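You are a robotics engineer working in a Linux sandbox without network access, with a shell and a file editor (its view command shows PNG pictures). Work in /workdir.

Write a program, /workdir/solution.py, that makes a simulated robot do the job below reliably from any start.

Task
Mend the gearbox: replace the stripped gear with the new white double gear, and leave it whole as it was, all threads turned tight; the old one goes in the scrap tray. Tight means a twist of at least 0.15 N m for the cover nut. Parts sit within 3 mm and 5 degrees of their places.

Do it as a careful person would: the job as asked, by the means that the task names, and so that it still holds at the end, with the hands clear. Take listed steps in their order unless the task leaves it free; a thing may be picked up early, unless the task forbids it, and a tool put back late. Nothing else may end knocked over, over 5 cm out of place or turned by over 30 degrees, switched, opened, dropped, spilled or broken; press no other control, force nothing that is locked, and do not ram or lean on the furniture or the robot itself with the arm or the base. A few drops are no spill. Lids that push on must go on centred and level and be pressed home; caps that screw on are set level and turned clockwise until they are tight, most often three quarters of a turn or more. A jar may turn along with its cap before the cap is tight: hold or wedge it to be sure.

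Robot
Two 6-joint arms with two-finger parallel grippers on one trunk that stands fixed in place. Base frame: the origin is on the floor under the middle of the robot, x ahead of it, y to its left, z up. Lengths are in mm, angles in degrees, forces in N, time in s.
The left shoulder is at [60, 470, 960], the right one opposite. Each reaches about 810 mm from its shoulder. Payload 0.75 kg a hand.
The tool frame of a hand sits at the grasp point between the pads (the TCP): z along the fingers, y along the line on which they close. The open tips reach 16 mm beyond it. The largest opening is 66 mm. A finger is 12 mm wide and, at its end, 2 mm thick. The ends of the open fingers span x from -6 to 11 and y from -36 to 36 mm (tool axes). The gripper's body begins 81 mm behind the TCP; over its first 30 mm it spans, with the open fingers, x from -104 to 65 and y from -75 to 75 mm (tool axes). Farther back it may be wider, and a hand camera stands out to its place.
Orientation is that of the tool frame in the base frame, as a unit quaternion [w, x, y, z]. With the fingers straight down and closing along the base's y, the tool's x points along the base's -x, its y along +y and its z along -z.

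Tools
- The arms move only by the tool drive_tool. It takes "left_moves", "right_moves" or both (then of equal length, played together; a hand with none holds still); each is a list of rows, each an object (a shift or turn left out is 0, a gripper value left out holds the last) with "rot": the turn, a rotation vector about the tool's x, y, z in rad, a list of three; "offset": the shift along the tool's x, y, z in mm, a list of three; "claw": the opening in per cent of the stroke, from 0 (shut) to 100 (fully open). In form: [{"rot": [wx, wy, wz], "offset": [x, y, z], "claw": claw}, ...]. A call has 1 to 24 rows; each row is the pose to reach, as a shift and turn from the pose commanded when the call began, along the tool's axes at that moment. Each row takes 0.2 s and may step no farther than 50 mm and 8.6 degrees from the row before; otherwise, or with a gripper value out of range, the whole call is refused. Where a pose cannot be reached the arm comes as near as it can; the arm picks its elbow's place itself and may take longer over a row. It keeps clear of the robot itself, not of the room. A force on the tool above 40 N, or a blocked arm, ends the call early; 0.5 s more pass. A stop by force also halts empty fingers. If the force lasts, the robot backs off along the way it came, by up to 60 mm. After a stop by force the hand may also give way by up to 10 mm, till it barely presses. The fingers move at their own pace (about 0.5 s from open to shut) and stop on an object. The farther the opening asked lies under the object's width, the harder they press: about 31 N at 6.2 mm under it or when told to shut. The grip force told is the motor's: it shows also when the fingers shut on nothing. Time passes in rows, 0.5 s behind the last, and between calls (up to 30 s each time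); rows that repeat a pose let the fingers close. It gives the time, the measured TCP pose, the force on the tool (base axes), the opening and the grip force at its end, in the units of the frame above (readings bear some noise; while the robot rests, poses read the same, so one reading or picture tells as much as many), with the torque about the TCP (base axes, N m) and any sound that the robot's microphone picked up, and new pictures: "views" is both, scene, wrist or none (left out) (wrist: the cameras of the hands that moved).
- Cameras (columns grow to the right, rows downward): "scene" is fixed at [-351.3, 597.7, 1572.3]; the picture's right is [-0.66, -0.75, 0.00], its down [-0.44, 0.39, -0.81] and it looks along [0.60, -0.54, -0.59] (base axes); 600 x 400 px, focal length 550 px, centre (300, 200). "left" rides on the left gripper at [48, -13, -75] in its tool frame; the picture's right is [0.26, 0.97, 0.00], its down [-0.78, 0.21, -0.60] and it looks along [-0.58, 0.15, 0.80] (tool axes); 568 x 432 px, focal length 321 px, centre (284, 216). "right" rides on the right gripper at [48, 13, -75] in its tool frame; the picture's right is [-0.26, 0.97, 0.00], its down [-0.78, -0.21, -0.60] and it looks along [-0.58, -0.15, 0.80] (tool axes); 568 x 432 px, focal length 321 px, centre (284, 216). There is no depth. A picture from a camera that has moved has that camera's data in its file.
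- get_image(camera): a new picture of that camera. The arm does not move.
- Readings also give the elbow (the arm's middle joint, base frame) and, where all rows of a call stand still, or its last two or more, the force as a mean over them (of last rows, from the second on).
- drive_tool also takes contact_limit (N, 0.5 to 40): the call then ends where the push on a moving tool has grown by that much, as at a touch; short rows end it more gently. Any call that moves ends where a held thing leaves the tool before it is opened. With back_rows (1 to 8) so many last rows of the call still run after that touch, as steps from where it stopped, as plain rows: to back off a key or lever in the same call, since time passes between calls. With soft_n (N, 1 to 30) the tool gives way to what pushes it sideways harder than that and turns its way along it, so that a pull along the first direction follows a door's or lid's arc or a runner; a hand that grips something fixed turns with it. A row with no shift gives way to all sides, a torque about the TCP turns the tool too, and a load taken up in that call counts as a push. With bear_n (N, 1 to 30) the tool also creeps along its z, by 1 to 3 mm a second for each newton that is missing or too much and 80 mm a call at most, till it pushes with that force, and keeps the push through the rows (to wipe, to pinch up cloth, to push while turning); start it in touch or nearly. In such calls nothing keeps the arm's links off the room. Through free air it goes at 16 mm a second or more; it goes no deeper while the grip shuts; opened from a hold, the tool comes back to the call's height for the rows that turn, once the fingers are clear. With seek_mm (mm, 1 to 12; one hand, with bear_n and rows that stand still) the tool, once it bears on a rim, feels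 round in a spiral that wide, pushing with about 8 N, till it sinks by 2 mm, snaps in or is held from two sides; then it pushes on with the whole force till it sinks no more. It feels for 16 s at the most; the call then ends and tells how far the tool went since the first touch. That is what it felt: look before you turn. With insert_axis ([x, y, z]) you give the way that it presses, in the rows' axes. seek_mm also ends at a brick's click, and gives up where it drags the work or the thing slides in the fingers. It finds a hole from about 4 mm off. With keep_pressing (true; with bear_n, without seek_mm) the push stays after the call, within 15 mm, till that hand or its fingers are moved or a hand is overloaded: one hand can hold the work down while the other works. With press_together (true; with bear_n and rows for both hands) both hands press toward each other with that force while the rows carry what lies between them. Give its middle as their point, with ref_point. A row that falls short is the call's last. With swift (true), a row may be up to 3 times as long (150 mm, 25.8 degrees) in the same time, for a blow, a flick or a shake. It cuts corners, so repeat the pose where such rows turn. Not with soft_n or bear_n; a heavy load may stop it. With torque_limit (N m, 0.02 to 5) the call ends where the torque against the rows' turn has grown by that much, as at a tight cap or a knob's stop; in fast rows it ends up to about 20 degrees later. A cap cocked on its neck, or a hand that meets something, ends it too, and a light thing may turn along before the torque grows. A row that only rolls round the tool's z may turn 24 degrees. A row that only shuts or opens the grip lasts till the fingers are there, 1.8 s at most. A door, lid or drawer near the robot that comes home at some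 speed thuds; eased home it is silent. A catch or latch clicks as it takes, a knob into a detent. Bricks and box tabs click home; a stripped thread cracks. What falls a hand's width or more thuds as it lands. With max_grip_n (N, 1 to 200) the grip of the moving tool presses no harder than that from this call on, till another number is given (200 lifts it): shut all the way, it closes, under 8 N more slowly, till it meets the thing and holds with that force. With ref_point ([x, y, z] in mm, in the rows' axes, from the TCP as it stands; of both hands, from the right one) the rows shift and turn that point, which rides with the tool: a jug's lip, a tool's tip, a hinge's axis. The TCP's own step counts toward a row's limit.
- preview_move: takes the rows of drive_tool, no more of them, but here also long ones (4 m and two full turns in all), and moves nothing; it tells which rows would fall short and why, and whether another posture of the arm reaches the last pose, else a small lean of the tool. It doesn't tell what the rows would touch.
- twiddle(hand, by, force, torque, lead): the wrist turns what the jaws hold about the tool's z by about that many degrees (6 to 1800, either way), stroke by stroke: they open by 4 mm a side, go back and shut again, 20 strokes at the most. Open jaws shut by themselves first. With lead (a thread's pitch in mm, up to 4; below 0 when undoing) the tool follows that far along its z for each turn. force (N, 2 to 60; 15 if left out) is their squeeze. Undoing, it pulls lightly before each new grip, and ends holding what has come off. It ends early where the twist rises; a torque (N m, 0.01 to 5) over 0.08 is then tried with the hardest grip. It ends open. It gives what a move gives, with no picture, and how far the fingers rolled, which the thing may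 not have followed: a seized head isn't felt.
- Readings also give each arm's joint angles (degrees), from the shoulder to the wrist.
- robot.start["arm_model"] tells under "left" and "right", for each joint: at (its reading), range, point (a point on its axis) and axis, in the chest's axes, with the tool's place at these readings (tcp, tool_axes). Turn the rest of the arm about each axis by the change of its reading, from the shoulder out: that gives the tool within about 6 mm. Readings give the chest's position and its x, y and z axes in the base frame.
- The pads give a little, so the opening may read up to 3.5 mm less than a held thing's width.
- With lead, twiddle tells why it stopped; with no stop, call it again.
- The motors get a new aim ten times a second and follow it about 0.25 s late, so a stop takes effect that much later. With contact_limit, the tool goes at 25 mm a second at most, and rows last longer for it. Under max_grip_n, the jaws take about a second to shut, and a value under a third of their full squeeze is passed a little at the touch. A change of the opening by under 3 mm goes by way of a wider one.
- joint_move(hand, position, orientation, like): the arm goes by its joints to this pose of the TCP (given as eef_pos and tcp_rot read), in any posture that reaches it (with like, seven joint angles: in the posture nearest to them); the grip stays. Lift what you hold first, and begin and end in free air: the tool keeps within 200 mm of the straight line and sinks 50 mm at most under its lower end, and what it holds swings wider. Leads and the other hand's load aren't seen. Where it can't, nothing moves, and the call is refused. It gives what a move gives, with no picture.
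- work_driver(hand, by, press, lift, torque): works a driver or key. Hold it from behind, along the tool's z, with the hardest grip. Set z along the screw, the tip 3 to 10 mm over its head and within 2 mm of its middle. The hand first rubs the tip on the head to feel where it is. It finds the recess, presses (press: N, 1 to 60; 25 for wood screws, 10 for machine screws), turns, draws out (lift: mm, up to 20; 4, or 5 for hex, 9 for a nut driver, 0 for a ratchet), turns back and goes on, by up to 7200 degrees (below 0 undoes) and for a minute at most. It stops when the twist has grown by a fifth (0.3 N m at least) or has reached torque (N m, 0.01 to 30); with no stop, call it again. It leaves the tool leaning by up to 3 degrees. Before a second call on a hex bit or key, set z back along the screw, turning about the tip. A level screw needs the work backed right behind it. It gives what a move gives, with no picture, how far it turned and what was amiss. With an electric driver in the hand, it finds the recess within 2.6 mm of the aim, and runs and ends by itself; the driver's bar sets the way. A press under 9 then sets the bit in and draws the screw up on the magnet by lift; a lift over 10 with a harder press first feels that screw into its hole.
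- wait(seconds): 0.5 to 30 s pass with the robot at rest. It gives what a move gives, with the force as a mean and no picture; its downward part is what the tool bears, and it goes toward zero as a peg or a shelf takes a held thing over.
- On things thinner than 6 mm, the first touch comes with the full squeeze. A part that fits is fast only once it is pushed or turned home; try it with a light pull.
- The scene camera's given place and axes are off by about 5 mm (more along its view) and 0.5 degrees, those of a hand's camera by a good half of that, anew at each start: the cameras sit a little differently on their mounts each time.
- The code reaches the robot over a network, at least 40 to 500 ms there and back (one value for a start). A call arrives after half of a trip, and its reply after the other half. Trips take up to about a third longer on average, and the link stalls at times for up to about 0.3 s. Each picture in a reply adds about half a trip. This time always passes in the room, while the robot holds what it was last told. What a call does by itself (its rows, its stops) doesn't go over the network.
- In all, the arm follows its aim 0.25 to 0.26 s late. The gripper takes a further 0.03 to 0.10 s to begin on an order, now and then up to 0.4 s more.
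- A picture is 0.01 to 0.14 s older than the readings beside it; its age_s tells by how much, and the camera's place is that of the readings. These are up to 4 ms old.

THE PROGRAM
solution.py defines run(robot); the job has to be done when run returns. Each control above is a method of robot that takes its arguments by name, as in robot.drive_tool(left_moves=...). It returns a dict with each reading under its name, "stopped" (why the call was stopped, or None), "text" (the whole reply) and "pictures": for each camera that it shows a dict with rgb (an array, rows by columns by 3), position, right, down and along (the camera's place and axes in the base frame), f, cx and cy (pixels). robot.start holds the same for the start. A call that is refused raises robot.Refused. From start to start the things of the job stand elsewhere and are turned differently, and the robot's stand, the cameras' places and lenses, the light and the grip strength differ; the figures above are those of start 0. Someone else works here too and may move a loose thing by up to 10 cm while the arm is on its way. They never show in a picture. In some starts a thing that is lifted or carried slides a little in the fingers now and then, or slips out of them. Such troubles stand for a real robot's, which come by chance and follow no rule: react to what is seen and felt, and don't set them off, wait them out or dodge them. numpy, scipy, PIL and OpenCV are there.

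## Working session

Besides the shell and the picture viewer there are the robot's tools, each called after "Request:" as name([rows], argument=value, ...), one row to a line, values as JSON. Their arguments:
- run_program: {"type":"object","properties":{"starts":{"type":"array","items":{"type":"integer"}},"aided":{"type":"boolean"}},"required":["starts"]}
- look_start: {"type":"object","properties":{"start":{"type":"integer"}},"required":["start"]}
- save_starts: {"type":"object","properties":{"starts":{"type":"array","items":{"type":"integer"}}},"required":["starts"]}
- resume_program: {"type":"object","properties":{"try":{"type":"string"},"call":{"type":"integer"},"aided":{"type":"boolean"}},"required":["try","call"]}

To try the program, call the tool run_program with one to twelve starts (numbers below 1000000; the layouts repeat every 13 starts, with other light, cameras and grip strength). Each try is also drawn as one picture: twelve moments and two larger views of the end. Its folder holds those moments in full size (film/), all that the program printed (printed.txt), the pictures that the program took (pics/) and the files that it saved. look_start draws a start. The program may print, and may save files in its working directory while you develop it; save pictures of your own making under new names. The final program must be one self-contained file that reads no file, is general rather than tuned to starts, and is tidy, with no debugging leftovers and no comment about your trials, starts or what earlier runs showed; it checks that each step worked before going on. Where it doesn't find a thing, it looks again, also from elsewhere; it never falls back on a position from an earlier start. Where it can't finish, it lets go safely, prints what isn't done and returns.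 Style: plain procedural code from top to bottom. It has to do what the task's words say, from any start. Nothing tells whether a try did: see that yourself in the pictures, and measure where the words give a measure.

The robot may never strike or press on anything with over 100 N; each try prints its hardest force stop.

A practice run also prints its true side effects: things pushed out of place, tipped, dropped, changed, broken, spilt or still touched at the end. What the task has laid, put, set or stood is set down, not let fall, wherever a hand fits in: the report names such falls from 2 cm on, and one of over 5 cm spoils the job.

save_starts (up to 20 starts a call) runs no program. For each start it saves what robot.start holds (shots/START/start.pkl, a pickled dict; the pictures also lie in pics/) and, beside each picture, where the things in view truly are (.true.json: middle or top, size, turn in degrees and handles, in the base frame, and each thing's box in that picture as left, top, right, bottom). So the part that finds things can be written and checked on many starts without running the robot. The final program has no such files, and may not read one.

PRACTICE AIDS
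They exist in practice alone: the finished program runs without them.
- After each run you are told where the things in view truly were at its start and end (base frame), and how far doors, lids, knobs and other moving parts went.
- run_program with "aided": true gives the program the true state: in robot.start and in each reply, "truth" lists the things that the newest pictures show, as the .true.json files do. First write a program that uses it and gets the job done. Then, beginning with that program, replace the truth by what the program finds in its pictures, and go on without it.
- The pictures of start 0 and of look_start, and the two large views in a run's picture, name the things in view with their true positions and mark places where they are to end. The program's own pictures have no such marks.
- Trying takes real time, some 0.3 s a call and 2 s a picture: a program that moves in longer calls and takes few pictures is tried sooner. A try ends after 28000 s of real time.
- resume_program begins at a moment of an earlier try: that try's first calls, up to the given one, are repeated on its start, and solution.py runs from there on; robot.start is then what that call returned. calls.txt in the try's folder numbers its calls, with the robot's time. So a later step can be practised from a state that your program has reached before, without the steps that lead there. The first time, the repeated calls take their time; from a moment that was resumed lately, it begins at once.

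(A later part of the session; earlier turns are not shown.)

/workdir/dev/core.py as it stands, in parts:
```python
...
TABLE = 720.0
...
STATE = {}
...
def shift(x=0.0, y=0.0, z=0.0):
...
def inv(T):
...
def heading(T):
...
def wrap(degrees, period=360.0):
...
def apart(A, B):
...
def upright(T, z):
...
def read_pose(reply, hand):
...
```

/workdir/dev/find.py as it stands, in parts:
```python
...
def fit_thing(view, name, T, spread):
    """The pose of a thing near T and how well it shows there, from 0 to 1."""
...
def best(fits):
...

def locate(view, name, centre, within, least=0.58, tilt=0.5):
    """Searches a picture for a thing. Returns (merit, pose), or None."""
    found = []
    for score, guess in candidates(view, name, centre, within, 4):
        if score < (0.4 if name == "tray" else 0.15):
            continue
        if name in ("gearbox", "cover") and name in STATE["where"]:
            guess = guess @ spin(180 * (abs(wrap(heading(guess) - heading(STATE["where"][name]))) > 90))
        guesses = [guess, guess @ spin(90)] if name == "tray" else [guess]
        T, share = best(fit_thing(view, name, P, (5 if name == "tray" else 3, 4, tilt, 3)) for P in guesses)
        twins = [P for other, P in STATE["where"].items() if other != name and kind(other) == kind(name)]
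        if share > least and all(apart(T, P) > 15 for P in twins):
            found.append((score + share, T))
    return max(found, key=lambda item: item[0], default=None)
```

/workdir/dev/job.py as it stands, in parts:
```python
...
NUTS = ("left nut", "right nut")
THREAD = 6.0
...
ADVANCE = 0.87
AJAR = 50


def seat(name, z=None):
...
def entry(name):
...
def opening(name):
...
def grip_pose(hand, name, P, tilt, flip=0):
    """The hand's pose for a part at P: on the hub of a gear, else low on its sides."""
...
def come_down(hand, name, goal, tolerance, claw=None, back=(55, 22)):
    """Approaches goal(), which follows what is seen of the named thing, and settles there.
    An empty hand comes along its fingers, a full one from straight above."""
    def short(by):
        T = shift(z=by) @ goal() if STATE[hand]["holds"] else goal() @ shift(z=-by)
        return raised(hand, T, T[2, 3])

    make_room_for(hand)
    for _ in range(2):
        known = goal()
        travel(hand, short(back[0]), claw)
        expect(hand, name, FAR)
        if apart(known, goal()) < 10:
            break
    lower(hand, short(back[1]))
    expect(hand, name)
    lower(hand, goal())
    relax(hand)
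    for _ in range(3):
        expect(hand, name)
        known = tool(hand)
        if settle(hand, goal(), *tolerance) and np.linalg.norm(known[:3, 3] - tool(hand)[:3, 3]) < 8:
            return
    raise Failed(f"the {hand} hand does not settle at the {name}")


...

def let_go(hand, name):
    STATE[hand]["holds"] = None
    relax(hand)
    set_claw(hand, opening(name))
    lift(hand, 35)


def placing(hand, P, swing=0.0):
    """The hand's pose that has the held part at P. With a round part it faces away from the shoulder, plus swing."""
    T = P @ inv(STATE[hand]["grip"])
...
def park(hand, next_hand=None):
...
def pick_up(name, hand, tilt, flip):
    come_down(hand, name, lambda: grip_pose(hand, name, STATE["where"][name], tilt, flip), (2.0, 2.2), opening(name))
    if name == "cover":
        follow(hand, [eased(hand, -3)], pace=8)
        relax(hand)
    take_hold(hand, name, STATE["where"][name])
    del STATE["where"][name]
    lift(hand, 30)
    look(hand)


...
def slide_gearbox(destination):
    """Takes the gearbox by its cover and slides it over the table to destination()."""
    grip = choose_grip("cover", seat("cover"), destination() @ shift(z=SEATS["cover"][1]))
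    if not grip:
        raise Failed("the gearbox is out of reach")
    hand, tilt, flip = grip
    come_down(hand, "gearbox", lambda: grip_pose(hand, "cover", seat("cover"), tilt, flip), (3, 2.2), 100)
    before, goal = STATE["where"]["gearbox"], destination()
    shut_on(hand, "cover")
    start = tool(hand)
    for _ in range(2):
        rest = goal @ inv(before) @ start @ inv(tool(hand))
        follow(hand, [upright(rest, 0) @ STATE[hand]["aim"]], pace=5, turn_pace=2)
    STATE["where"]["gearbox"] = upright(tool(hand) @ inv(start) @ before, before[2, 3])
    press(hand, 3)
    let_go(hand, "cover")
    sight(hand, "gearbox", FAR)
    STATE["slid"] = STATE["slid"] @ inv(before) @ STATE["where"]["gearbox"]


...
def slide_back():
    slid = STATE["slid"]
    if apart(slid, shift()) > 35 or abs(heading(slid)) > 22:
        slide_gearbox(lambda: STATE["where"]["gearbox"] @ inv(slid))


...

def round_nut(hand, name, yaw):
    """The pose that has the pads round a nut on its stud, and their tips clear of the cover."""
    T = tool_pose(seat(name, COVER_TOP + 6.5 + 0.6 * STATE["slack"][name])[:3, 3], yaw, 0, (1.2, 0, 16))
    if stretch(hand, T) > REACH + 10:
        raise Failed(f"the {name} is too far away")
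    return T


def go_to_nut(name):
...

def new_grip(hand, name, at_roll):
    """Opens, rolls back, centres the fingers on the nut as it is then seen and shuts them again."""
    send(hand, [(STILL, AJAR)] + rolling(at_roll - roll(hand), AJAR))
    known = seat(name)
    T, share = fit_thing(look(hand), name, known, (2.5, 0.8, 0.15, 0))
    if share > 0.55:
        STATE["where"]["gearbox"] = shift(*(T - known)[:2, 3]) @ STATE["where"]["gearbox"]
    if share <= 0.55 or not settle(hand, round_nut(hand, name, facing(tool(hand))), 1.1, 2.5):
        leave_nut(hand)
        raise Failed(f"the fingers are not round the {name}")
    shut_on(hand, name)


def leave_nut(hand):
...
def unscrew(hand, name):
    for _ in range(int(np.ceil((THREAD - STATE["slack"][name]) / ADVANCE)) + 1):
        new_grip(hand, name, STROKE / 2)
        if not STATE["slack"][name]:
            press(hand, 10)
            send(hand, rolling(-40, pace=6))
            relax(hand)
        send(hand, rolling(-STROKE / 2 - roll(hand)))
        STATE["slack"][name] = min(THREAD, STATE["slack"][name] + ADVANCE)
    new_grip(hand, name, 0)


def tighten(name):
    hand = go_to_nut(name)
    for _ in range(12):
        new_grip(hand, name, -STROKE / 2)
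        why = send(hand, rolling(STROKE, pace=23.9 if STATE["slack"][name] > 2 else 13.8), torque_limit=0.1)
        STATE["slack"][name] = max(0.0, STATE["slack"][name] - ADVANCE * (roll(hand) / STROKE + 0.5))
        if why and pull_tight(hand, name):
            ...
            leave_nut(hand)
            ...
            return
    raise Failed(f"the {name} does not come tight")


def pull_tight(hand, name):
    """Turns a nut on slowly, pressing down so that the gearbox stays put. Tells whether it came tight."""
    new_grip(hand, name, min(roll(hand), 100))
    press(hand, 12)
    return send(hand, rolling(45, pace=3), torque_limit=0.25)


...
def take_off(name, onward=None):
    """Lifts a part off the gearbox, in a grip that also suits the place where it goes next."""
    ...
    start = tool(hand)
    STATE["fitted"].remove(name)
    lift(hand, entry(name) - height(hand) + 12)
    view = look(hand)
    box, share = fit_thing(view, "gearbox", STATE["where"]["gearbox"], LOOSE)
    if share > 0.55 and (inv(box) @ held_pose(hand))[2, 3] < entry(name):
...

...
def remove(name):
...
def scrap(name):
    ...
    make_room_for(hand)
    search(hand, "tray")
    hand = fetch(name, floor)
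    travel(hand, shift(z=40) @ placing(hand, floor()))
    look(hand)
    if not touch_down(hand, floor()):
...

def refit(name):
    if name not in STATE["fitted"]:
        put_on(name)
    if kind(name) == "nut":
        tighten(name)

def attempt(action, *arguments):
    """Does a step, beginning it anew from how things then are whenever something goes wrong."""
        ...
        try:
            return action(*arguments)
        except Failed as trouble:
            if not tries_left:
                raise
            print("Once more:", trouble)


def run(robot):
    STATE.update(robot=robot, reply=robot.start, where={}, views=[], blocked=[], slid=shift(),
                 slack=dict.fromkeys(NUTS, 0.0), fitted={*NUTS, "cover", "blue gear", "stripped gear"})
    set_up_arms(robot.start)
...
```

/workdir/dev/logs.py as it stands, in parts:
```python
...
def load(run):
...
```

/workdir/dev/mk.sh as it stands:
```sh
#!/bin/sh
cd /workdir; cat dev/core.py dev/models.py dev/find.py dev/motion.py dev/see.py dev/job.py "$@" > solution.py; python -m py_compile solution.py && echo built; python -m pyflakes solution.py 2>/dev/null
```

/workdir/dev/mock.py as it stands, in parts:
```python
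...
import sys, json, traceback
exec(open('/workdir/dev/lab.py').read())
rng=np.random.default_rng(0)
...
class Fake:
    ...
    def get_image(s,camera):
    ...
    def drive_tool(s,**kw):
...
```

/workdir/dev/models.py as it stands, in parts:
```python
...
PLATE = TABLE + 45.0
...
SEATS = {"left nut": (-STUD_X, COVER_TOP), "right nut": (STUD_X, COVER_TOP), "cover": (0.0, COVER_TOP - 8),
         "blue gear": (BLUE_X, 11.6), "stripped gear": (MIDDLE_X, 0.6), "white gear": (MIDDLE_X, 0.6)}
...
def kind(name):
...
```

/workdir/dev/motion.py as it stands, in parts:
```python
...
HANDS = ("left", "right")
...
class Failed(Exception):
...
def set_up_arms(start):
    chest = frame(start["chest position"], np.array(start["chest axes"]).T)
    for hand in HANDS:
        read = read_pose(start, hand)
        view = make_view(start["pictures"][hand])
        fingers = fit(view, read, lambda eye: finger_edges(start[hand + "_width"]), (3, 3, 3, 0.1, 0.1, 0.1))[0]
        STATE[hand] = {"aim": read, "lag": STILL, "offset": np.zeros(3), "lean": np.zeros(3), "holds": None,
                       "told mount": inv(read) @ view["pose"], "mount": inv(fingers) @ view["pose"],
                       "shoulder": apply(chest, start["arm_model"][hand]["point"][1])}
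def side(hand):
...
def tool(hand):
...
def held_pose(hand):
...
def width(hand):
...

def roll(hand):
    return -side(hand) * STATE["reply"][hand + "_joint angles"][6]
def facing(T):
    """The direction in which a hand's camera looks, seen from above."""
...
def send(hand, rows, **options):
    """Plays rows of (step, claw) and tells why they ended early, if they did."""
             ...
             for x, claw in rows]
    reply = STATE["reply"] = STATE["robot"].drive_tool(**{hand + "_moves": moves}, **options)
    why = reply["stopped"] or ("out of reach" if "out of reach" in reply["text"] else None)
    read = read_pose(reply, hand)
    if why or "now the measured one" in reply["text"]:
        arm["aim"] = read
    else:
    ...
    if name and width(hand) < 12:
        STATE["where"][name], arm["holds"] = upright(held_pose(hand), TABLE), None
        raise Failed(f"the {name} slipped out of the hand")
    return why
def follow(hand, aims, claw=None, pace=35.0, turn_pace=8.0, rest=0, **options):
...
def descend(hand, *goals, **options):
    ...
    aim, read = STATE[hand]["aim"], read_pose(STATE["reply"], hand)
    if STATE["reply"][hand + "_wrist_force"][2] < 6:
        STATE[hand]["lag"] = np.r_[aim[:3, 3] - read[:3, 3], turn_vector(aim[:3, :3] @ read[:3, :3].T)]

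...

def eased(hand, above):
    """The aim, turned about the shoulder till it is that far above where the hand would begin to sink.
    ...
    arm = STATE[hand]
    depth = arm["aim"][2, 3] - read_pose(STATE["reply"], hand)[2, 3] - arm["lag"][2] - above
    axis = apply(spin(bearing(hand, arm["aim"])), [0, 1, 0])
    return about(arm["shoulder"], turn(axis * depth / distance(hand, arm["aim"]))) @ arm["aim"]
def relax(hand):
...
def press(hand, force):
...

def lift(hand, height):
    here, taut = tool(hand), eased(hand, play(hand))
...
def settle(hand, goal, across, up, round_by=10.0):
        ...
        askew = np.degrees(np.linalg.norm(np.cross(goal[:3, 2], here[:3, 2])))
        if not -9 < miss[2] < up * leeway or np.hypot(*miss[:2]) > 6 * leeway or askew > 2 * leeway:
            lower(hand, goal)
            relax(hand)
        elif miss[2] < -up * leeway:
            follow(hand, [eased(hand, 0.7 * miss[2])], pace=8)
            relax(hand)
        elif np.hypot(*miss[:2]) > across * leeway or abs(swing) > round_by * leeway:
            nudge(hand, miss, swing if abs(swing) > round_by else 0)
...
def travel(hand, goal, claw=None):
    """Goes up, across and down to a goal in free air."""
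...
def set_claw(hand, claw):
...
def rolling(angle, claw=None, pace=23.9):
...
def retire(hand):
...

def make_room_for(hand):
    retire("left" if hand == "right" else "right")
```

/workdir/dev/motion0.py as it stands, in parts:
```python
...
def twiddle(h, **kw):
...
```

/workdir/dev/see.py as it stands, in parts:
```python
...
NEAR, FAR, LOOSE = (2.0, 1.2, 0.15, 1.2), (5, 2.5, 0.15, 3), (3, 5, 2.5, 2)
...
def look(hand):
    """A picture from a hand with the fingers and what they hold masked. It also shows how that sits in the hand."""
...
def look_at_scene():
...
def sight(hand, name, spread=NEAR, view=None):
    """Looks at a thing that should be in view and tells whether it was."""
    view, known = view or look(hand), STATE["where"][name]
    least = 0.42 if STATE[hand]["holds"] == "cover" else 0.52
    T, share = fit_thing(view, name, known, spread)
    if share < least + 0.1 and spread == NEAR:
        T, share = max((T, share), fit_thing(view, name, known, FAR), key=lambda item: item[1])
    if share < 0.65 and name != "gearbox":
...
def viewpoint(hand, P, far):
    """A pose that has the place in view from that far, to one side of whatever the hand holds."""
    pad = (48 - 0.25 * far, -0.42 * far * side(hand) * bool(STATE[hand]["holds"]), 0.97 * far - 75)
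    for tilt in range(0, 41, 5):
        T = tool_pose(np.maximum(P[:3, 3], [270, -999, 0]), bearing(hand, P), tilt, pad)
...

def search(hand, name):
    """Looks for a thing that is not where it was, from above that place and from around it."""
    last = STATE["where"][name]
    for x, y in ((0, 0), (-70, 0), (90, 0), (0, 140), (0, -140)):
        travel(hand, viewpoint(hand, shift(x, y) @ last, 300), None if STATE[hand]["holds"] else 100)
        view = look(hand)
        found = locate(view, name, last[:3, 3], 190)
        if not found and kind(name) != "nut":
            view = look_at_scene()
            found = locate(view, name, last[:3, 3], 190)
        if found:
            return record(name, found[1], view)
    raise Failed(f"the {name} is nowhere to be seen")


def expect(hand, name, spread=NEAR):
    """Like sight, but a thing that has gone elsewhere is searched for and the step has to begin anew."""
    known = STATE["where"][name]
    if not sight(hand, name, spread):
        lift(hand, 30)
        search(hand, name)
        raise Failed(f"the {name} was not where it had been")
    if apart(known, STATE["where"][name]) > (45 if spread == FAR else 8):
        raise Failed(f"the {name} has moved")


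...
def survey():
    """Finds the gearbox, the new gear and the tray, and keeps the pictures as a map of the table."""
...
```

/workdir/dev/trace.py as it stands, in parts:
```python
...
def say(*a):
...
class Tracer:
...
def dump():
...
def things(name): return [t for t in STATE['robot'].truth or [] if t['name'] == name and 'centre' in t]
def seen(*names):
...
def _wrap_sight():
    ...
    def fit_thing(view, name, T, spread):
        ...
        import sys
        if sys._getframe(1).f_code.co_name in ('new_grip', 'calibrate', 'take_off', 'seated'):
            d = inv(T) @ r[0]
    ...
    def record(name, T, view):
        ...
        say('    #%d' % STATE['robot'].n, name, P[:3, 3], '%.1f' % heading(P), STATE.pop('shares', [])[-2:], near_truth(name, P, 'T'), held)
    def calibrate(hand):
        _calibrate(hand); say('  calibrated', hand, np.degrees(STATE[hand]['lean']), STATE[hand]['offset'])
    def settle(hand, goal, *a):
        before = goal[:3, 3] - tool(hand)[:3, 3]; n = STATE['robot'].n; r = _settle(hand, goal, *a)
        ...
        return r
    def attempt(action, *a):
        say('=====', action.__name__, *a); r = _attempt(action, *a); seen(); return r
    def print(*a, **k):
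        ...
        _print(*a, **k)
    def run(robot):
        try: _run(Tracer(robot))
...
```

```bash
cd /workdir && python - <<'E'
def sub(p,pairs):
    p='/workdir/dev/'+p; s=open(p).read()
    for a,b in pairs:
        assert s.count(a)==1,(p,a,s.count(a))
        s=s.replace(a,b)
    open(p,'w').write(s)
sub('find.py',[("least=0.58, tilt","least=0.62, tilt")])
sub('motion.py',[
('''"holds": None,
''','''"holds": None, "lost": None,
'''),
('''    reply = STATE["reply"] = STATE["robot"].drive_tool(**{hand + "_moves": moves}, **options)
''','''    try:
        reply = STATE["reply"] = STATE["robot"].drive_tool(**{hand + "_moves": moves}, **options)
    except STATE["robot"].Refused as refusal:
        raise Failed(f"a move was refused: {refusal}")
'''),
('''        STATE["where"][name], arm["holds"] = upright(held_pose(hand), TABLE), None
''','''        arm.update(holds=None, lost=(name, upright(held_pose(hand), TABLE)))
'''),
('''def roll(hand):''','''def push(hand):
    return STATE["reply"][hand + "_wrist_force"][2]


def roll(hand):'''),
('''    if STATE["reply"][hand + "_wrist_force"][2] < 6:
''','''    if push(hand) < 6:
'''),
('''def lift(hand, height):''','''def sink(hand, depth):
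    """Lets the hand down a little, or till it touches, and takes the strain off the arm."""
    level = tool(hand)[2, 3] - depth
    for _ in range(3):
        follow(hand, [eased(hand, 0.8 * (level - tool(hand)[2, 3]))], pace=8)
        if push(hand) > 6:
            break
        STATE[hand]["lag"] = np.r_[STATE[hand]["lag"][:2], trail(hand), STATE[hand]["lag"][3:]]
        if tool(hand)[2, 3] < level + max(1.2, 0.3 * depth):
            break
    relax(hand)


def lift(hand, height):'''),
('''    depth = arm["aim"][2, 3] - read_pose(STATE["reply"], hand)[2, 3] - arm["lag"][2] - above
''','''    depth = trail(hand) - arm["lag"][2] - above
'''),
('''def eased(hand, above):''','''def trail(hand):
    return STATE[hand]["aim"][2, 3] - read_pose(STATE["reply"], hand)[2, 3]


def eased(hand, above):'''),
('''        if not -9 < miss[2] < up * leeway or np.hypot(*miss[:2]) > 6 * leeway or askew > 2 * leeway:
''','''        if not -9 < miss[2] < up * leeway or np.hypot(*miss[:2]) > 6 * leeway or askew > 2 * leeway or push(hand) > 8:
'''),
('''            follow(hand, [eased(hand, 0.7 * miss[2])], pace=8)
            relax(hand)
''','''            sink(hand, -miss[2])
'''),
])
sub('see.py',[
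('''    least = 0.42 if STATE[hand]["holds"] == "cover" else 0.52
''','''    least = 0.42 if STATE[hand]["holds"] == "cover" else 0.5
'''),
('''max((T, share), fit_thing(view, name, known, FAR), key=lambda item: item[1])''','''best([(T, share), fit_thing(view, name, known, FAR)])'''),
('''    pad = (48 - 0.25 * far, -0.42 * far * side(hand) * bool(STATE[hand]["holds"]), 0.97 * far - 75)
''','''    pad = (48 - 0.3 * far, -0.42 * far * side(hand) * bool(STATE[hand]["holds"]), 0.95 * far - 75)
'''),
('''    for x, y in ((0, 0), (-70, 0), (90, 0), (0, 140), (0, -140)):
        travel(hand, viewpoint(hand, shift(x, y) @ last, 300), None if STATE[hand]["holds"] else 100)
        view = look(hand)
        found = locate(view, name, last[:3, 3], 190)
        if not found and kind(name) != "nut":
            view = look_at_scene()
            found = locate(view, name, last[:3, 3], 190)
        if found:
            return record(name, found[1], view)
    raise Failed(f"the {name} is nowhere to be seen")
''','''    for x, y, within in ((0, 0, 190), (-70, 0, 190), (90, 0, 190), (0, 140, 190), (0, -140, 190), (-70, 0, 500)):
        view = view_from_above(hand, shift(x, y) @ last, 300)
        found = locate(view, name, last[:3, 3], within)
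        if not found and kind(name) != "nut":
            view = look_at_scene()
            found = locate(view, name, last[:3, 3], within)
        if found:
            return record(name, found[1], view)
    raise Failed(f"the {name} is nowhere to be seen")


def check(hand, name):
    """Looks at a thing that the hand has just left."""
    if not sight(hand, name, FAR):
        search(hand, name)


def visit(hand, name):
    """Takes a good look at a thing from above, following it if it has gone elsewhere."""
    for _ in range(3):
        known = STATE["where"][name]
        if not sight(hand, name, FAR, view_from_above(hand, known, 270)):
            search(hand, name)
        elif apart(known, STATE["where"][name]) < 35:
            return
    raise Failed(f"there is no good view of the {name}")
'''),
('''def search(hand, name):''','''def view_from_above(hand, P, far):
    make_room_for(hand)
    travel(hand, viewpoint(hand, P, far), None if STATE[hand]["holds"] else 100)
    return look(hand)


def search(hand, name):'''),
('''    """Like sight, but a thing that has gone elsewhere is searched for and the step has to begin anew."""
    known = STATE["where"][name]
    if not sight(hand, name, spread):
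        lift(hand, 30)
        search(hand, name)
        raise Failed(f"the {name} was not where it had been")
    if apart(known, STATE["where"][name]) > (45 if spread == FAR else 8):
        raise Failed(f"the {name} has moved")
''','''    """Like sight, but if someone has moved the thing, it is searched for and the step has to begin anew."""
    known = STATE["where"][name]
    in_view = sight(hand, name, spread)
    if not in_view:
        lift(hand, 30)
        search(hand, name)
    moved = apart(known, STATE["where"][name])
    if name == "gearbox" and moved > 20:
        STATE["home"] = upright(STATE["where"][name] @ inv(known) @ STATE["home"], PLATE)
    if not in_view or moved > (45 if spread == FAR else 8):
        raise Failed(f"the {name} is not where it was")
'''),
('''    make_room_for(hand)
    for far in (200, 165, 190, 230, 175):
        box = STATE["where"]["gearbox"]
        travel(hand, viewpoint(hand, shift(z=35) @ box, far))
        view = look(hand)
        found = locate(view, "gearbox", box[:3, 3], 120, tilt=2.5)
''','''    for far in (200, 165, 190, 230, 175, 210):
        box = STATE["where"]["gearbox"]
        view = view_from_above(hand, shift(z=35) @ box, far)
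        found = locate(view, "gearbox", box[:3, 3], 120, 0.55, 2.5)
'''),
('''                calibrate(hand)
''','''                calibrate(hand)
            STATE["home"] = STATE["where"]["gearbox"]
'''),
])
sub('job.py',[
('''    let_go(hand, name)
    if not sight(hand, name):
        search(hand, name)
''','''    let_go(hand, name)
    check(hand, name)
'''),
('''    come_down(hand, name, lambda: grip_pose(hand, name, STATE["where"][name], tilt, flip), (2.0, 2.2), opening(name))
    if name == "cover":
        follow(hand, [eased(hand, -3)], pace=8)
        relax(hand)
''','''    margin = 3.0 * (name == "cover")
    come_down(hand, name, lambda: shift(z=margin) @ grip_pose(hand, name, STATE["where"][name], tilt, flip),
              (2.0, 2.2), opening(name))
    if margin:
        sink(hand, margin + 3)
'''),
('''    sight(hand, "gearbox", FAR)
    STATE["slid"] = STATE["slid"] @ inv(before) @ STATE["where"]["gearbox"]
''','''    check(hand, "gearbox")
'''),
('''    slid = STATE["slid"]
    if apart(slid, shift()) > 35 or abs(heading(slid)) > 22:
        slide_gearbox(lambda: STATE["where"]["gearbox"] @ inv(slid))
''','''    for _ in range(3):
        off = inv(STATE["home"]) @ STATE["where"]["gearbox"]
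        if apart(off, shift()) < 25 and abs(heading(off)) < 16:
            return
        slide_gearbox(lambda: STATE["home"])
    raise Failed("the gearbox does not stay in its place")
'''),
('''def round_nut(hand, name, yaw):''','''def round_nut(hand, name, yaw, pad=1.2):'''),
('''yaw, 0, (1.2, 0, 16))''','''yaw, 0, (pad, 0, 16))'''),
('''def new_grip(hand, name, at_roll):''','''def new_grip(hand, name, at_roll, pad=1.2):'''),
('''round_nut(hand, name, facing(tool(hand))), 1.1, 2.5):''','''round_nut(hand, name, facing(tool(hand)), pad), 1.1, 2.5):'''),
('''    lift(hand, 35)


def unscrew''','''    lift(hand, 35)
    check(hand, "gearbox")


def unscrew'''),
('''        if not STATE["slack"][name]:
            press(hand, 10)''','''        if not STATE["slack"][name]:
            press(hand, 10)'''),
('''            leave_nut(hand)
            sight(hand, "gearbox", FAR)
            return
''','''            return leave_nut(hand)
'''),
('''    raise Failed(f"the {name} does not come tight")''','''    leave_nut(hand)
    raise Failed(f"the {name} does not come tight")'''),
('''    """Turns a nut on slowly, pressing down so that the gearbox stays put. Tells whether it came tight."""
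    new_grip(hand, name, min(roll(hand), 100))
    press(hand, 12)
    return send(hand, rolling(45, pace=3), torque_limit=0.25)
''','''    """Turns a nut slowly till it takes the full twist, and then somewhat farther. Tells whether it came to that.
    The hand presses down meanwhile, so that the gearbox stays put."""
    new_grip(hand, name, min(roll(hand), 80), 3.2)
    press(hand, 8)
    if not send(hand, rolling(60, pace=3), torque_limit=TIGHT):
        return False
    press(hand, 8)
    send(hand, rolling(18, pace=3))
    return True
'''),
('''AJAR = 50
''','''TIGHT = 0.15
AJAR = 50
'''),
('''    STATE["fitted"].remove(name)
    lift(hand''','''    STATE["fitted"].remove(name)
    if kind(name) != "nut":
        STATE["slack"].pop(name, None)
    lift(hand'''),
('''    let_go(hand, name)
    sight(hand, "gearbox")

''','''    let_go(hand, name)
    check(hand, "gearbox")

'''),
('''    make_room_for(hand)
    search(hand, "tray")
''','''    visit(hand, "tray")
'''),
('''    search(hand, "tray")
    if not sight(hand, name, FAR):
        search(hand, name)
''','''    visit(hand, "tray")
    check(hand, name)
'''),
('''def refit(name):
''','''def refit(name):
    if name in STATE["fitted"] and kind(name) != "nut" and name in STATE["slack"]:
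        take_off(name)
'''),
('''def attempt(action, *arguments):''','''def on_its_pin(hand, name):
    """Tells whether a part that has slipped is on the gearbox, and notes how far above its seat it rests."""
    view = view_from_above(hand, seat(name), 170)
    STATE["fitted"].add(name)
    sight(hand, "gearbox", FAR, view)
    heights = np.arange(SEATS[name][1], entry(name) + 1, 4)
    T, share = best(fit_thing(view, name, seat(name, z), (1, 1.5, 1, 1)) for z in heights)
    above = (inv(seat(name, SEATS[name][1])) @ T)[2, 3]
    if share < 0.55 or apart(T, seat(name)) > 4:
        STATE["fitted"].remove(name)
    elif kind(name) == "nut" or above > 2.5:
        STATE["slack"][name] = THREAD if kind(name) == "nut" else above
    return name in STATE["fitted"]


def recover(hand):
    """Finds the part that has slipped out of the hand, back on the gearbox or on the table."""
    name, last = STATE[hand]["lost"]
    lift(hand, 30)
    if apart(last, seat(name)) > 30 or not on_its_pin(hand, name):
        STATE["where"][name] = last
        search(hand, name)
    STATE[hand]["lost"] = None


def attempt(action, *arguments):'''),
('''        try:
            return action(*arguments)
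''','''        try:
            for hand in HANDS:
                if STATE[hand]["lost"]:
                    recover(hand)
            return action(*arguments)
'''),
('''def run(robot):''','''def withdraw(hand):
    """Sets down what the hand holds and takes the hand out of the way."""
    if STATE[hand]["holds"]:
        park(hand)
    if width(hand) < 30:
        relax(hand)
        set_claw(hand, AJAR)
    retire(hand)


def run(robot):'''),
('''views=[], blocked=[], slid=shift(),''','''views=[], blocked=[],'''),
('''        for hand in HANDS:
            retire(hand)
    except Failed as trouble:
        print("Stopped:", trouble)''','''    except Failed as trouble:
        print("Stopped:", trouble)
        print("Not done:", "; ".join(" ".join((action.__name__, *names)) for action, *names in steps))
    for hand in sorted(HANDS, key=lambda h: tool(h)[2, 3]):
        STATE[hand]["lost"] = None
        try:
            attempt(withdraw, hand)
        except Failed as trouble:
            print(f"The {hand} hand is not clear:", trouble)'''),
])
E
sed -i 's/"offset": np.zeros(3), "lean": np.zeros(3), "holds": None, "lost": None,/"offset": np.zeros(3), "lean": np.zeros(3),\n                       "holds": None, "lost": None,/' dev/motion.py
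sed -i "s/'new_grip', 'calibrate', 'take_off', 'seated'/'new_grip', 'calibrate', 'take_off', '<genexpr>x'/" dev/trace.py
python - <<'E'
p='/workdir/dev/trace.py'; s=open(p).read()
s=s.replace("    def attempt(action, *a):","""    global recover
    _recover = recover
    def recover(hand):
        say('----- recover', STATE[hand]['lost'][0], STATE[hand]['lost'][1][:3, 3])
        try: _recover(hand)
        finally: say('      fitted', sorted(STATE['fitted']), STATE['slack'], STATE.get('shares')); seen()
    def attempt(action, *a):""")
open(p,'w').write(s)
E
dev/mk.sh dev/trace.py; python dev/mock.py 0 0 13 | cut -c1-250; python dev/mock.py 0.04 13 26 | cut -c1-330
```

```text
built
0 OK t=617 calls=311 pics=132 box moved 14 0 cover:l1 left :l1 right:r1 blue :l4 white:r18 [] []
1 OK t=611 calls=303 pics=128 box moved 0 0 left :l1 right:r1 cover:l1 [] []
2 OK t=604 calls=300 pics=128 box moved 0 0 left :l1 right:r1 cover:l1 blue :l6 white:r18 [] []
3 OK t=615 calls=309 pics=132 box moved 11 -0 cover:r1 left :l1 right:r1 strip:l12 [] []
4 BAD t=232 calls=113 pics=43 box moved 0 0 left :l1 right:l1 [] ['Once more: there is no room on the table for the cover', 'Once more: there is no room on the table for the cover', 'Once more: there is no room on the table for the cover', 'Once more
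5 OK t=614 calls=302 pics=128 box moved 0 0 left :l1 right:r1 cover:l1 white:r8 [] []
6 OK t=609 calls=300 pics=128 box moved 0 0 left :l1 right:r1 cover:l1 white:r6 [] []
7 OK t=624 calls=320 pics=136 box moved 2 -0 left :r1 right:r1 strip:l44 [] []
8 OK t=593 calls=298 pics=128 box moved 0 0 left :l1 right:r1 cover:r1 strip:l12 [] []
9 OK t=590 calls=297 pics=128 box moved 0 0 left :l1 right:l1 cover:l1 white:r22 [] []
10 OK t=611 calls=302 pics=128 box moved 0 0 left :l1 right:r1 cover:l8 blue :r2 strip:l6 white:r6 [] []
11 OK t=637 calls=321 pics=136 box moved 2 -0 left :l1 right:r1 strip:l24 white:r12 [] []
12 OK t=617 calls=312 pics=132 box moved 2 12 cover:l1 left :l1 right:r1 white:r14 [] []
13 OK t=620 calls=313 pics=134 box moved 14 0 cover:l1 left :l1 right:r1 blue :l4 white:r18 ['moved tray', 'moved tray', 'moved right nut'] ['Once more: the right nut is not where it was']
14 OK t=615 calls=305 pics=130 box moved 0 0 left :l1 right:r1 cover:l1 ['dropped blue gear', 'moved gearbox'] ['Once more: the blue gear slipped out of the hand', 'Once more: the gearbox is not where it was']
15 OK t=604 calls=300 pics=128 box moved 0 0 left :l1 right:r1 cover:l1 blue :l6 white:r18 [] []
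16 BAD t=78 calls=48 pics=24 box moved 0 0  ['moved gearbox'] ['Once more: the fingers missed the cover', 'Once more: the fingers missed the cover', 'Once more: the fingers missed the cover', 'Once more: the fingers missed the cover', 'Stopped: the fingers missed the cover', 'Not done: remove left nut; remove right nut; remove c
17 BAD t=240 calls=116 pics=45 box moved 0 0 left :l1 right:l1 ['moved gearbox'] ['Once more: the gearbox is not where it was', 'Once more: there is no room on the table for the cover', 'Once more: there is no room on the table for the cover', 'Once more: there is no room on the table for the cover', 'Once more: there is no room
18 OK t=634 calls=313 pics=133 box moved 0 0 left :l1 right:r1 cover:l1 white:r8 ['dropped cover'] ['Once more: the cover slipped out of the hand']
19 OK t=609 calls=300 pics=128 box moved 0 0 left :l1 right:r1 cover:l1 white:r6 [] []
20 OK t=626 calls=321 pics=137 box moved 2 -0 left :r1 right:r1 strip:l44 ['moved right nut'] ['Once more: the right nut is not where it was']
21 OK t=608 calls=302 pics=132 box moved 0 0 left :l1 right:r1 cover:r1 strip:l12 ['dropped right nut', 'moved gearbox', 'moved gearbox'] ['Once more: the right nut slipped out of the hand', 'Once more: the gearbox is not where it was', 'Once more: the gearbox is not where it was']
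22 OK t=605 calls=306 pics=133 box moved 0 0 left :l1 right:l1 cover:l1 white:r22 ['dropped left nut'] ['Once more: the left nut slipped out of the hand']
23 OK t=611 calls=302 pics=128 box moved 0 0 left :l1 right:r1 cover:l8 blue :r2 strip:l6 white:r6 [] []
24 OK t=637 calls=321 pics=136 box moved 2 -0 left :l1 right:r1 strip:l24 white:r12 [] []
25 OK t=614 calls=302 pics=130 box moved 0 0 left :l1 right:r1 cover:l1 white:r8 ['moved gearbox', 'moved gearbox'] ['Once more: the gearbox is not where it was']
```

```bash
cd /workdir && python - <<'E'
import pickle
k=[pickle.load(open(f'shots/{n}/start.pkl','rb'))['left_eef_pos'] for n in (18,14)]; print(k)
open('dev/ex11.py','w').write('''
_full = run
def probe(hand, tag, angle, count):
    for k in range(count):
        why = send(hand, rolling(angle) + [(np.r_[0, 0, 0, 0, 0, np.radians(angle)], None)] * 2); r = STATE['reply']
        STATE['robot'].get_image(camera=hand)
        P = tool(hand); nut = sorted(things('cover nut'), key=lambda t: np.hypot(*(np.array(t['centre'][:2]) - P[:2, 3])))[0]; box = things('gearbox frame')
        say('PROBE', tag, k, 'roll %%.1f cmd %%.1f' %% (roll(hand), wrap(facing(P) - facing(STATE[hand]['aim']))), 'tq', r[hand + '_torque'][2], 'Fz', r[hand + '_wrist_force'][2], 'nut', nut['yaw'], nut['centre'][2], 'box', box and box[0]['yaw'], 'w', width(hand))
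def loosen(hand, name):
    new_grip(hand, name, 60); press(hand, 10); send(hand, rolling(-70, pace=6)); relax(hand); probe(hand, 'loose', 0.01, 1)
def run(robot):
    if min(np.linalg.norm(np.array(robot.start['left_eef_pos']) - k) for k in %r) > 0.5:
        return _full(robot)
    robot = Tracer(robot)
    STATE.update(robot=robot, reply=robot.start, where={}, views=[], blocked=[],
                 slack=dict.fromkeys(NUTS, 0.0), fitted={*NUTS, "cover", "blue gear", "stripped gear"})
    try:
        set_up_arms(robot.start); survey()
        name = NUTS[0]
        hand = go_to_nut(name); new_grip(hand, name, 0, 3.2); probe(hand, 'Aundo', -3, 9); loosen(hand, name); leave_nut(hand)
        tighten(name)
        hand = go_to_nut(name); new_grip(hand, name, 0, 3.2); probe(hand, 'Dundo', -3, 12); leave_nut(hand)
        name = NUTS[1]
        hand = go_to_nut(name); loosen(hand, name); new_grip(hand, name, 0, 3.2); send(hand, rolling(25, pace=6)); probe(hand, 'Edo', 3, 20)
        loosen(hand, name); new_grip(hand, name, 0, 3.2)
        for by in (-8, 150):
            r = STATE['reply'] = robot.twiddle(hand=hand, by=by, torque=0.15, lead=1.0 if by > 0 else -1.0); STATE[hand]['aim'] = read_pose(r, hand)
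            say('TWIDDLE', [l for l in r['text'].split('\\n') if not l.startswith(('time_s', 'left_', 'right_', 'chest'))]); probe(hand, 'Tw', 0.01, 1)
        leave_nut(hand)
    finally: dump()
''' % (k,))
E
dev/mk.sh dev/trace.py dev/ex11.py
```

```text
[[365.1, 205.1, 1009.5], [313.3, 165.3, 1076.3]]
built
```

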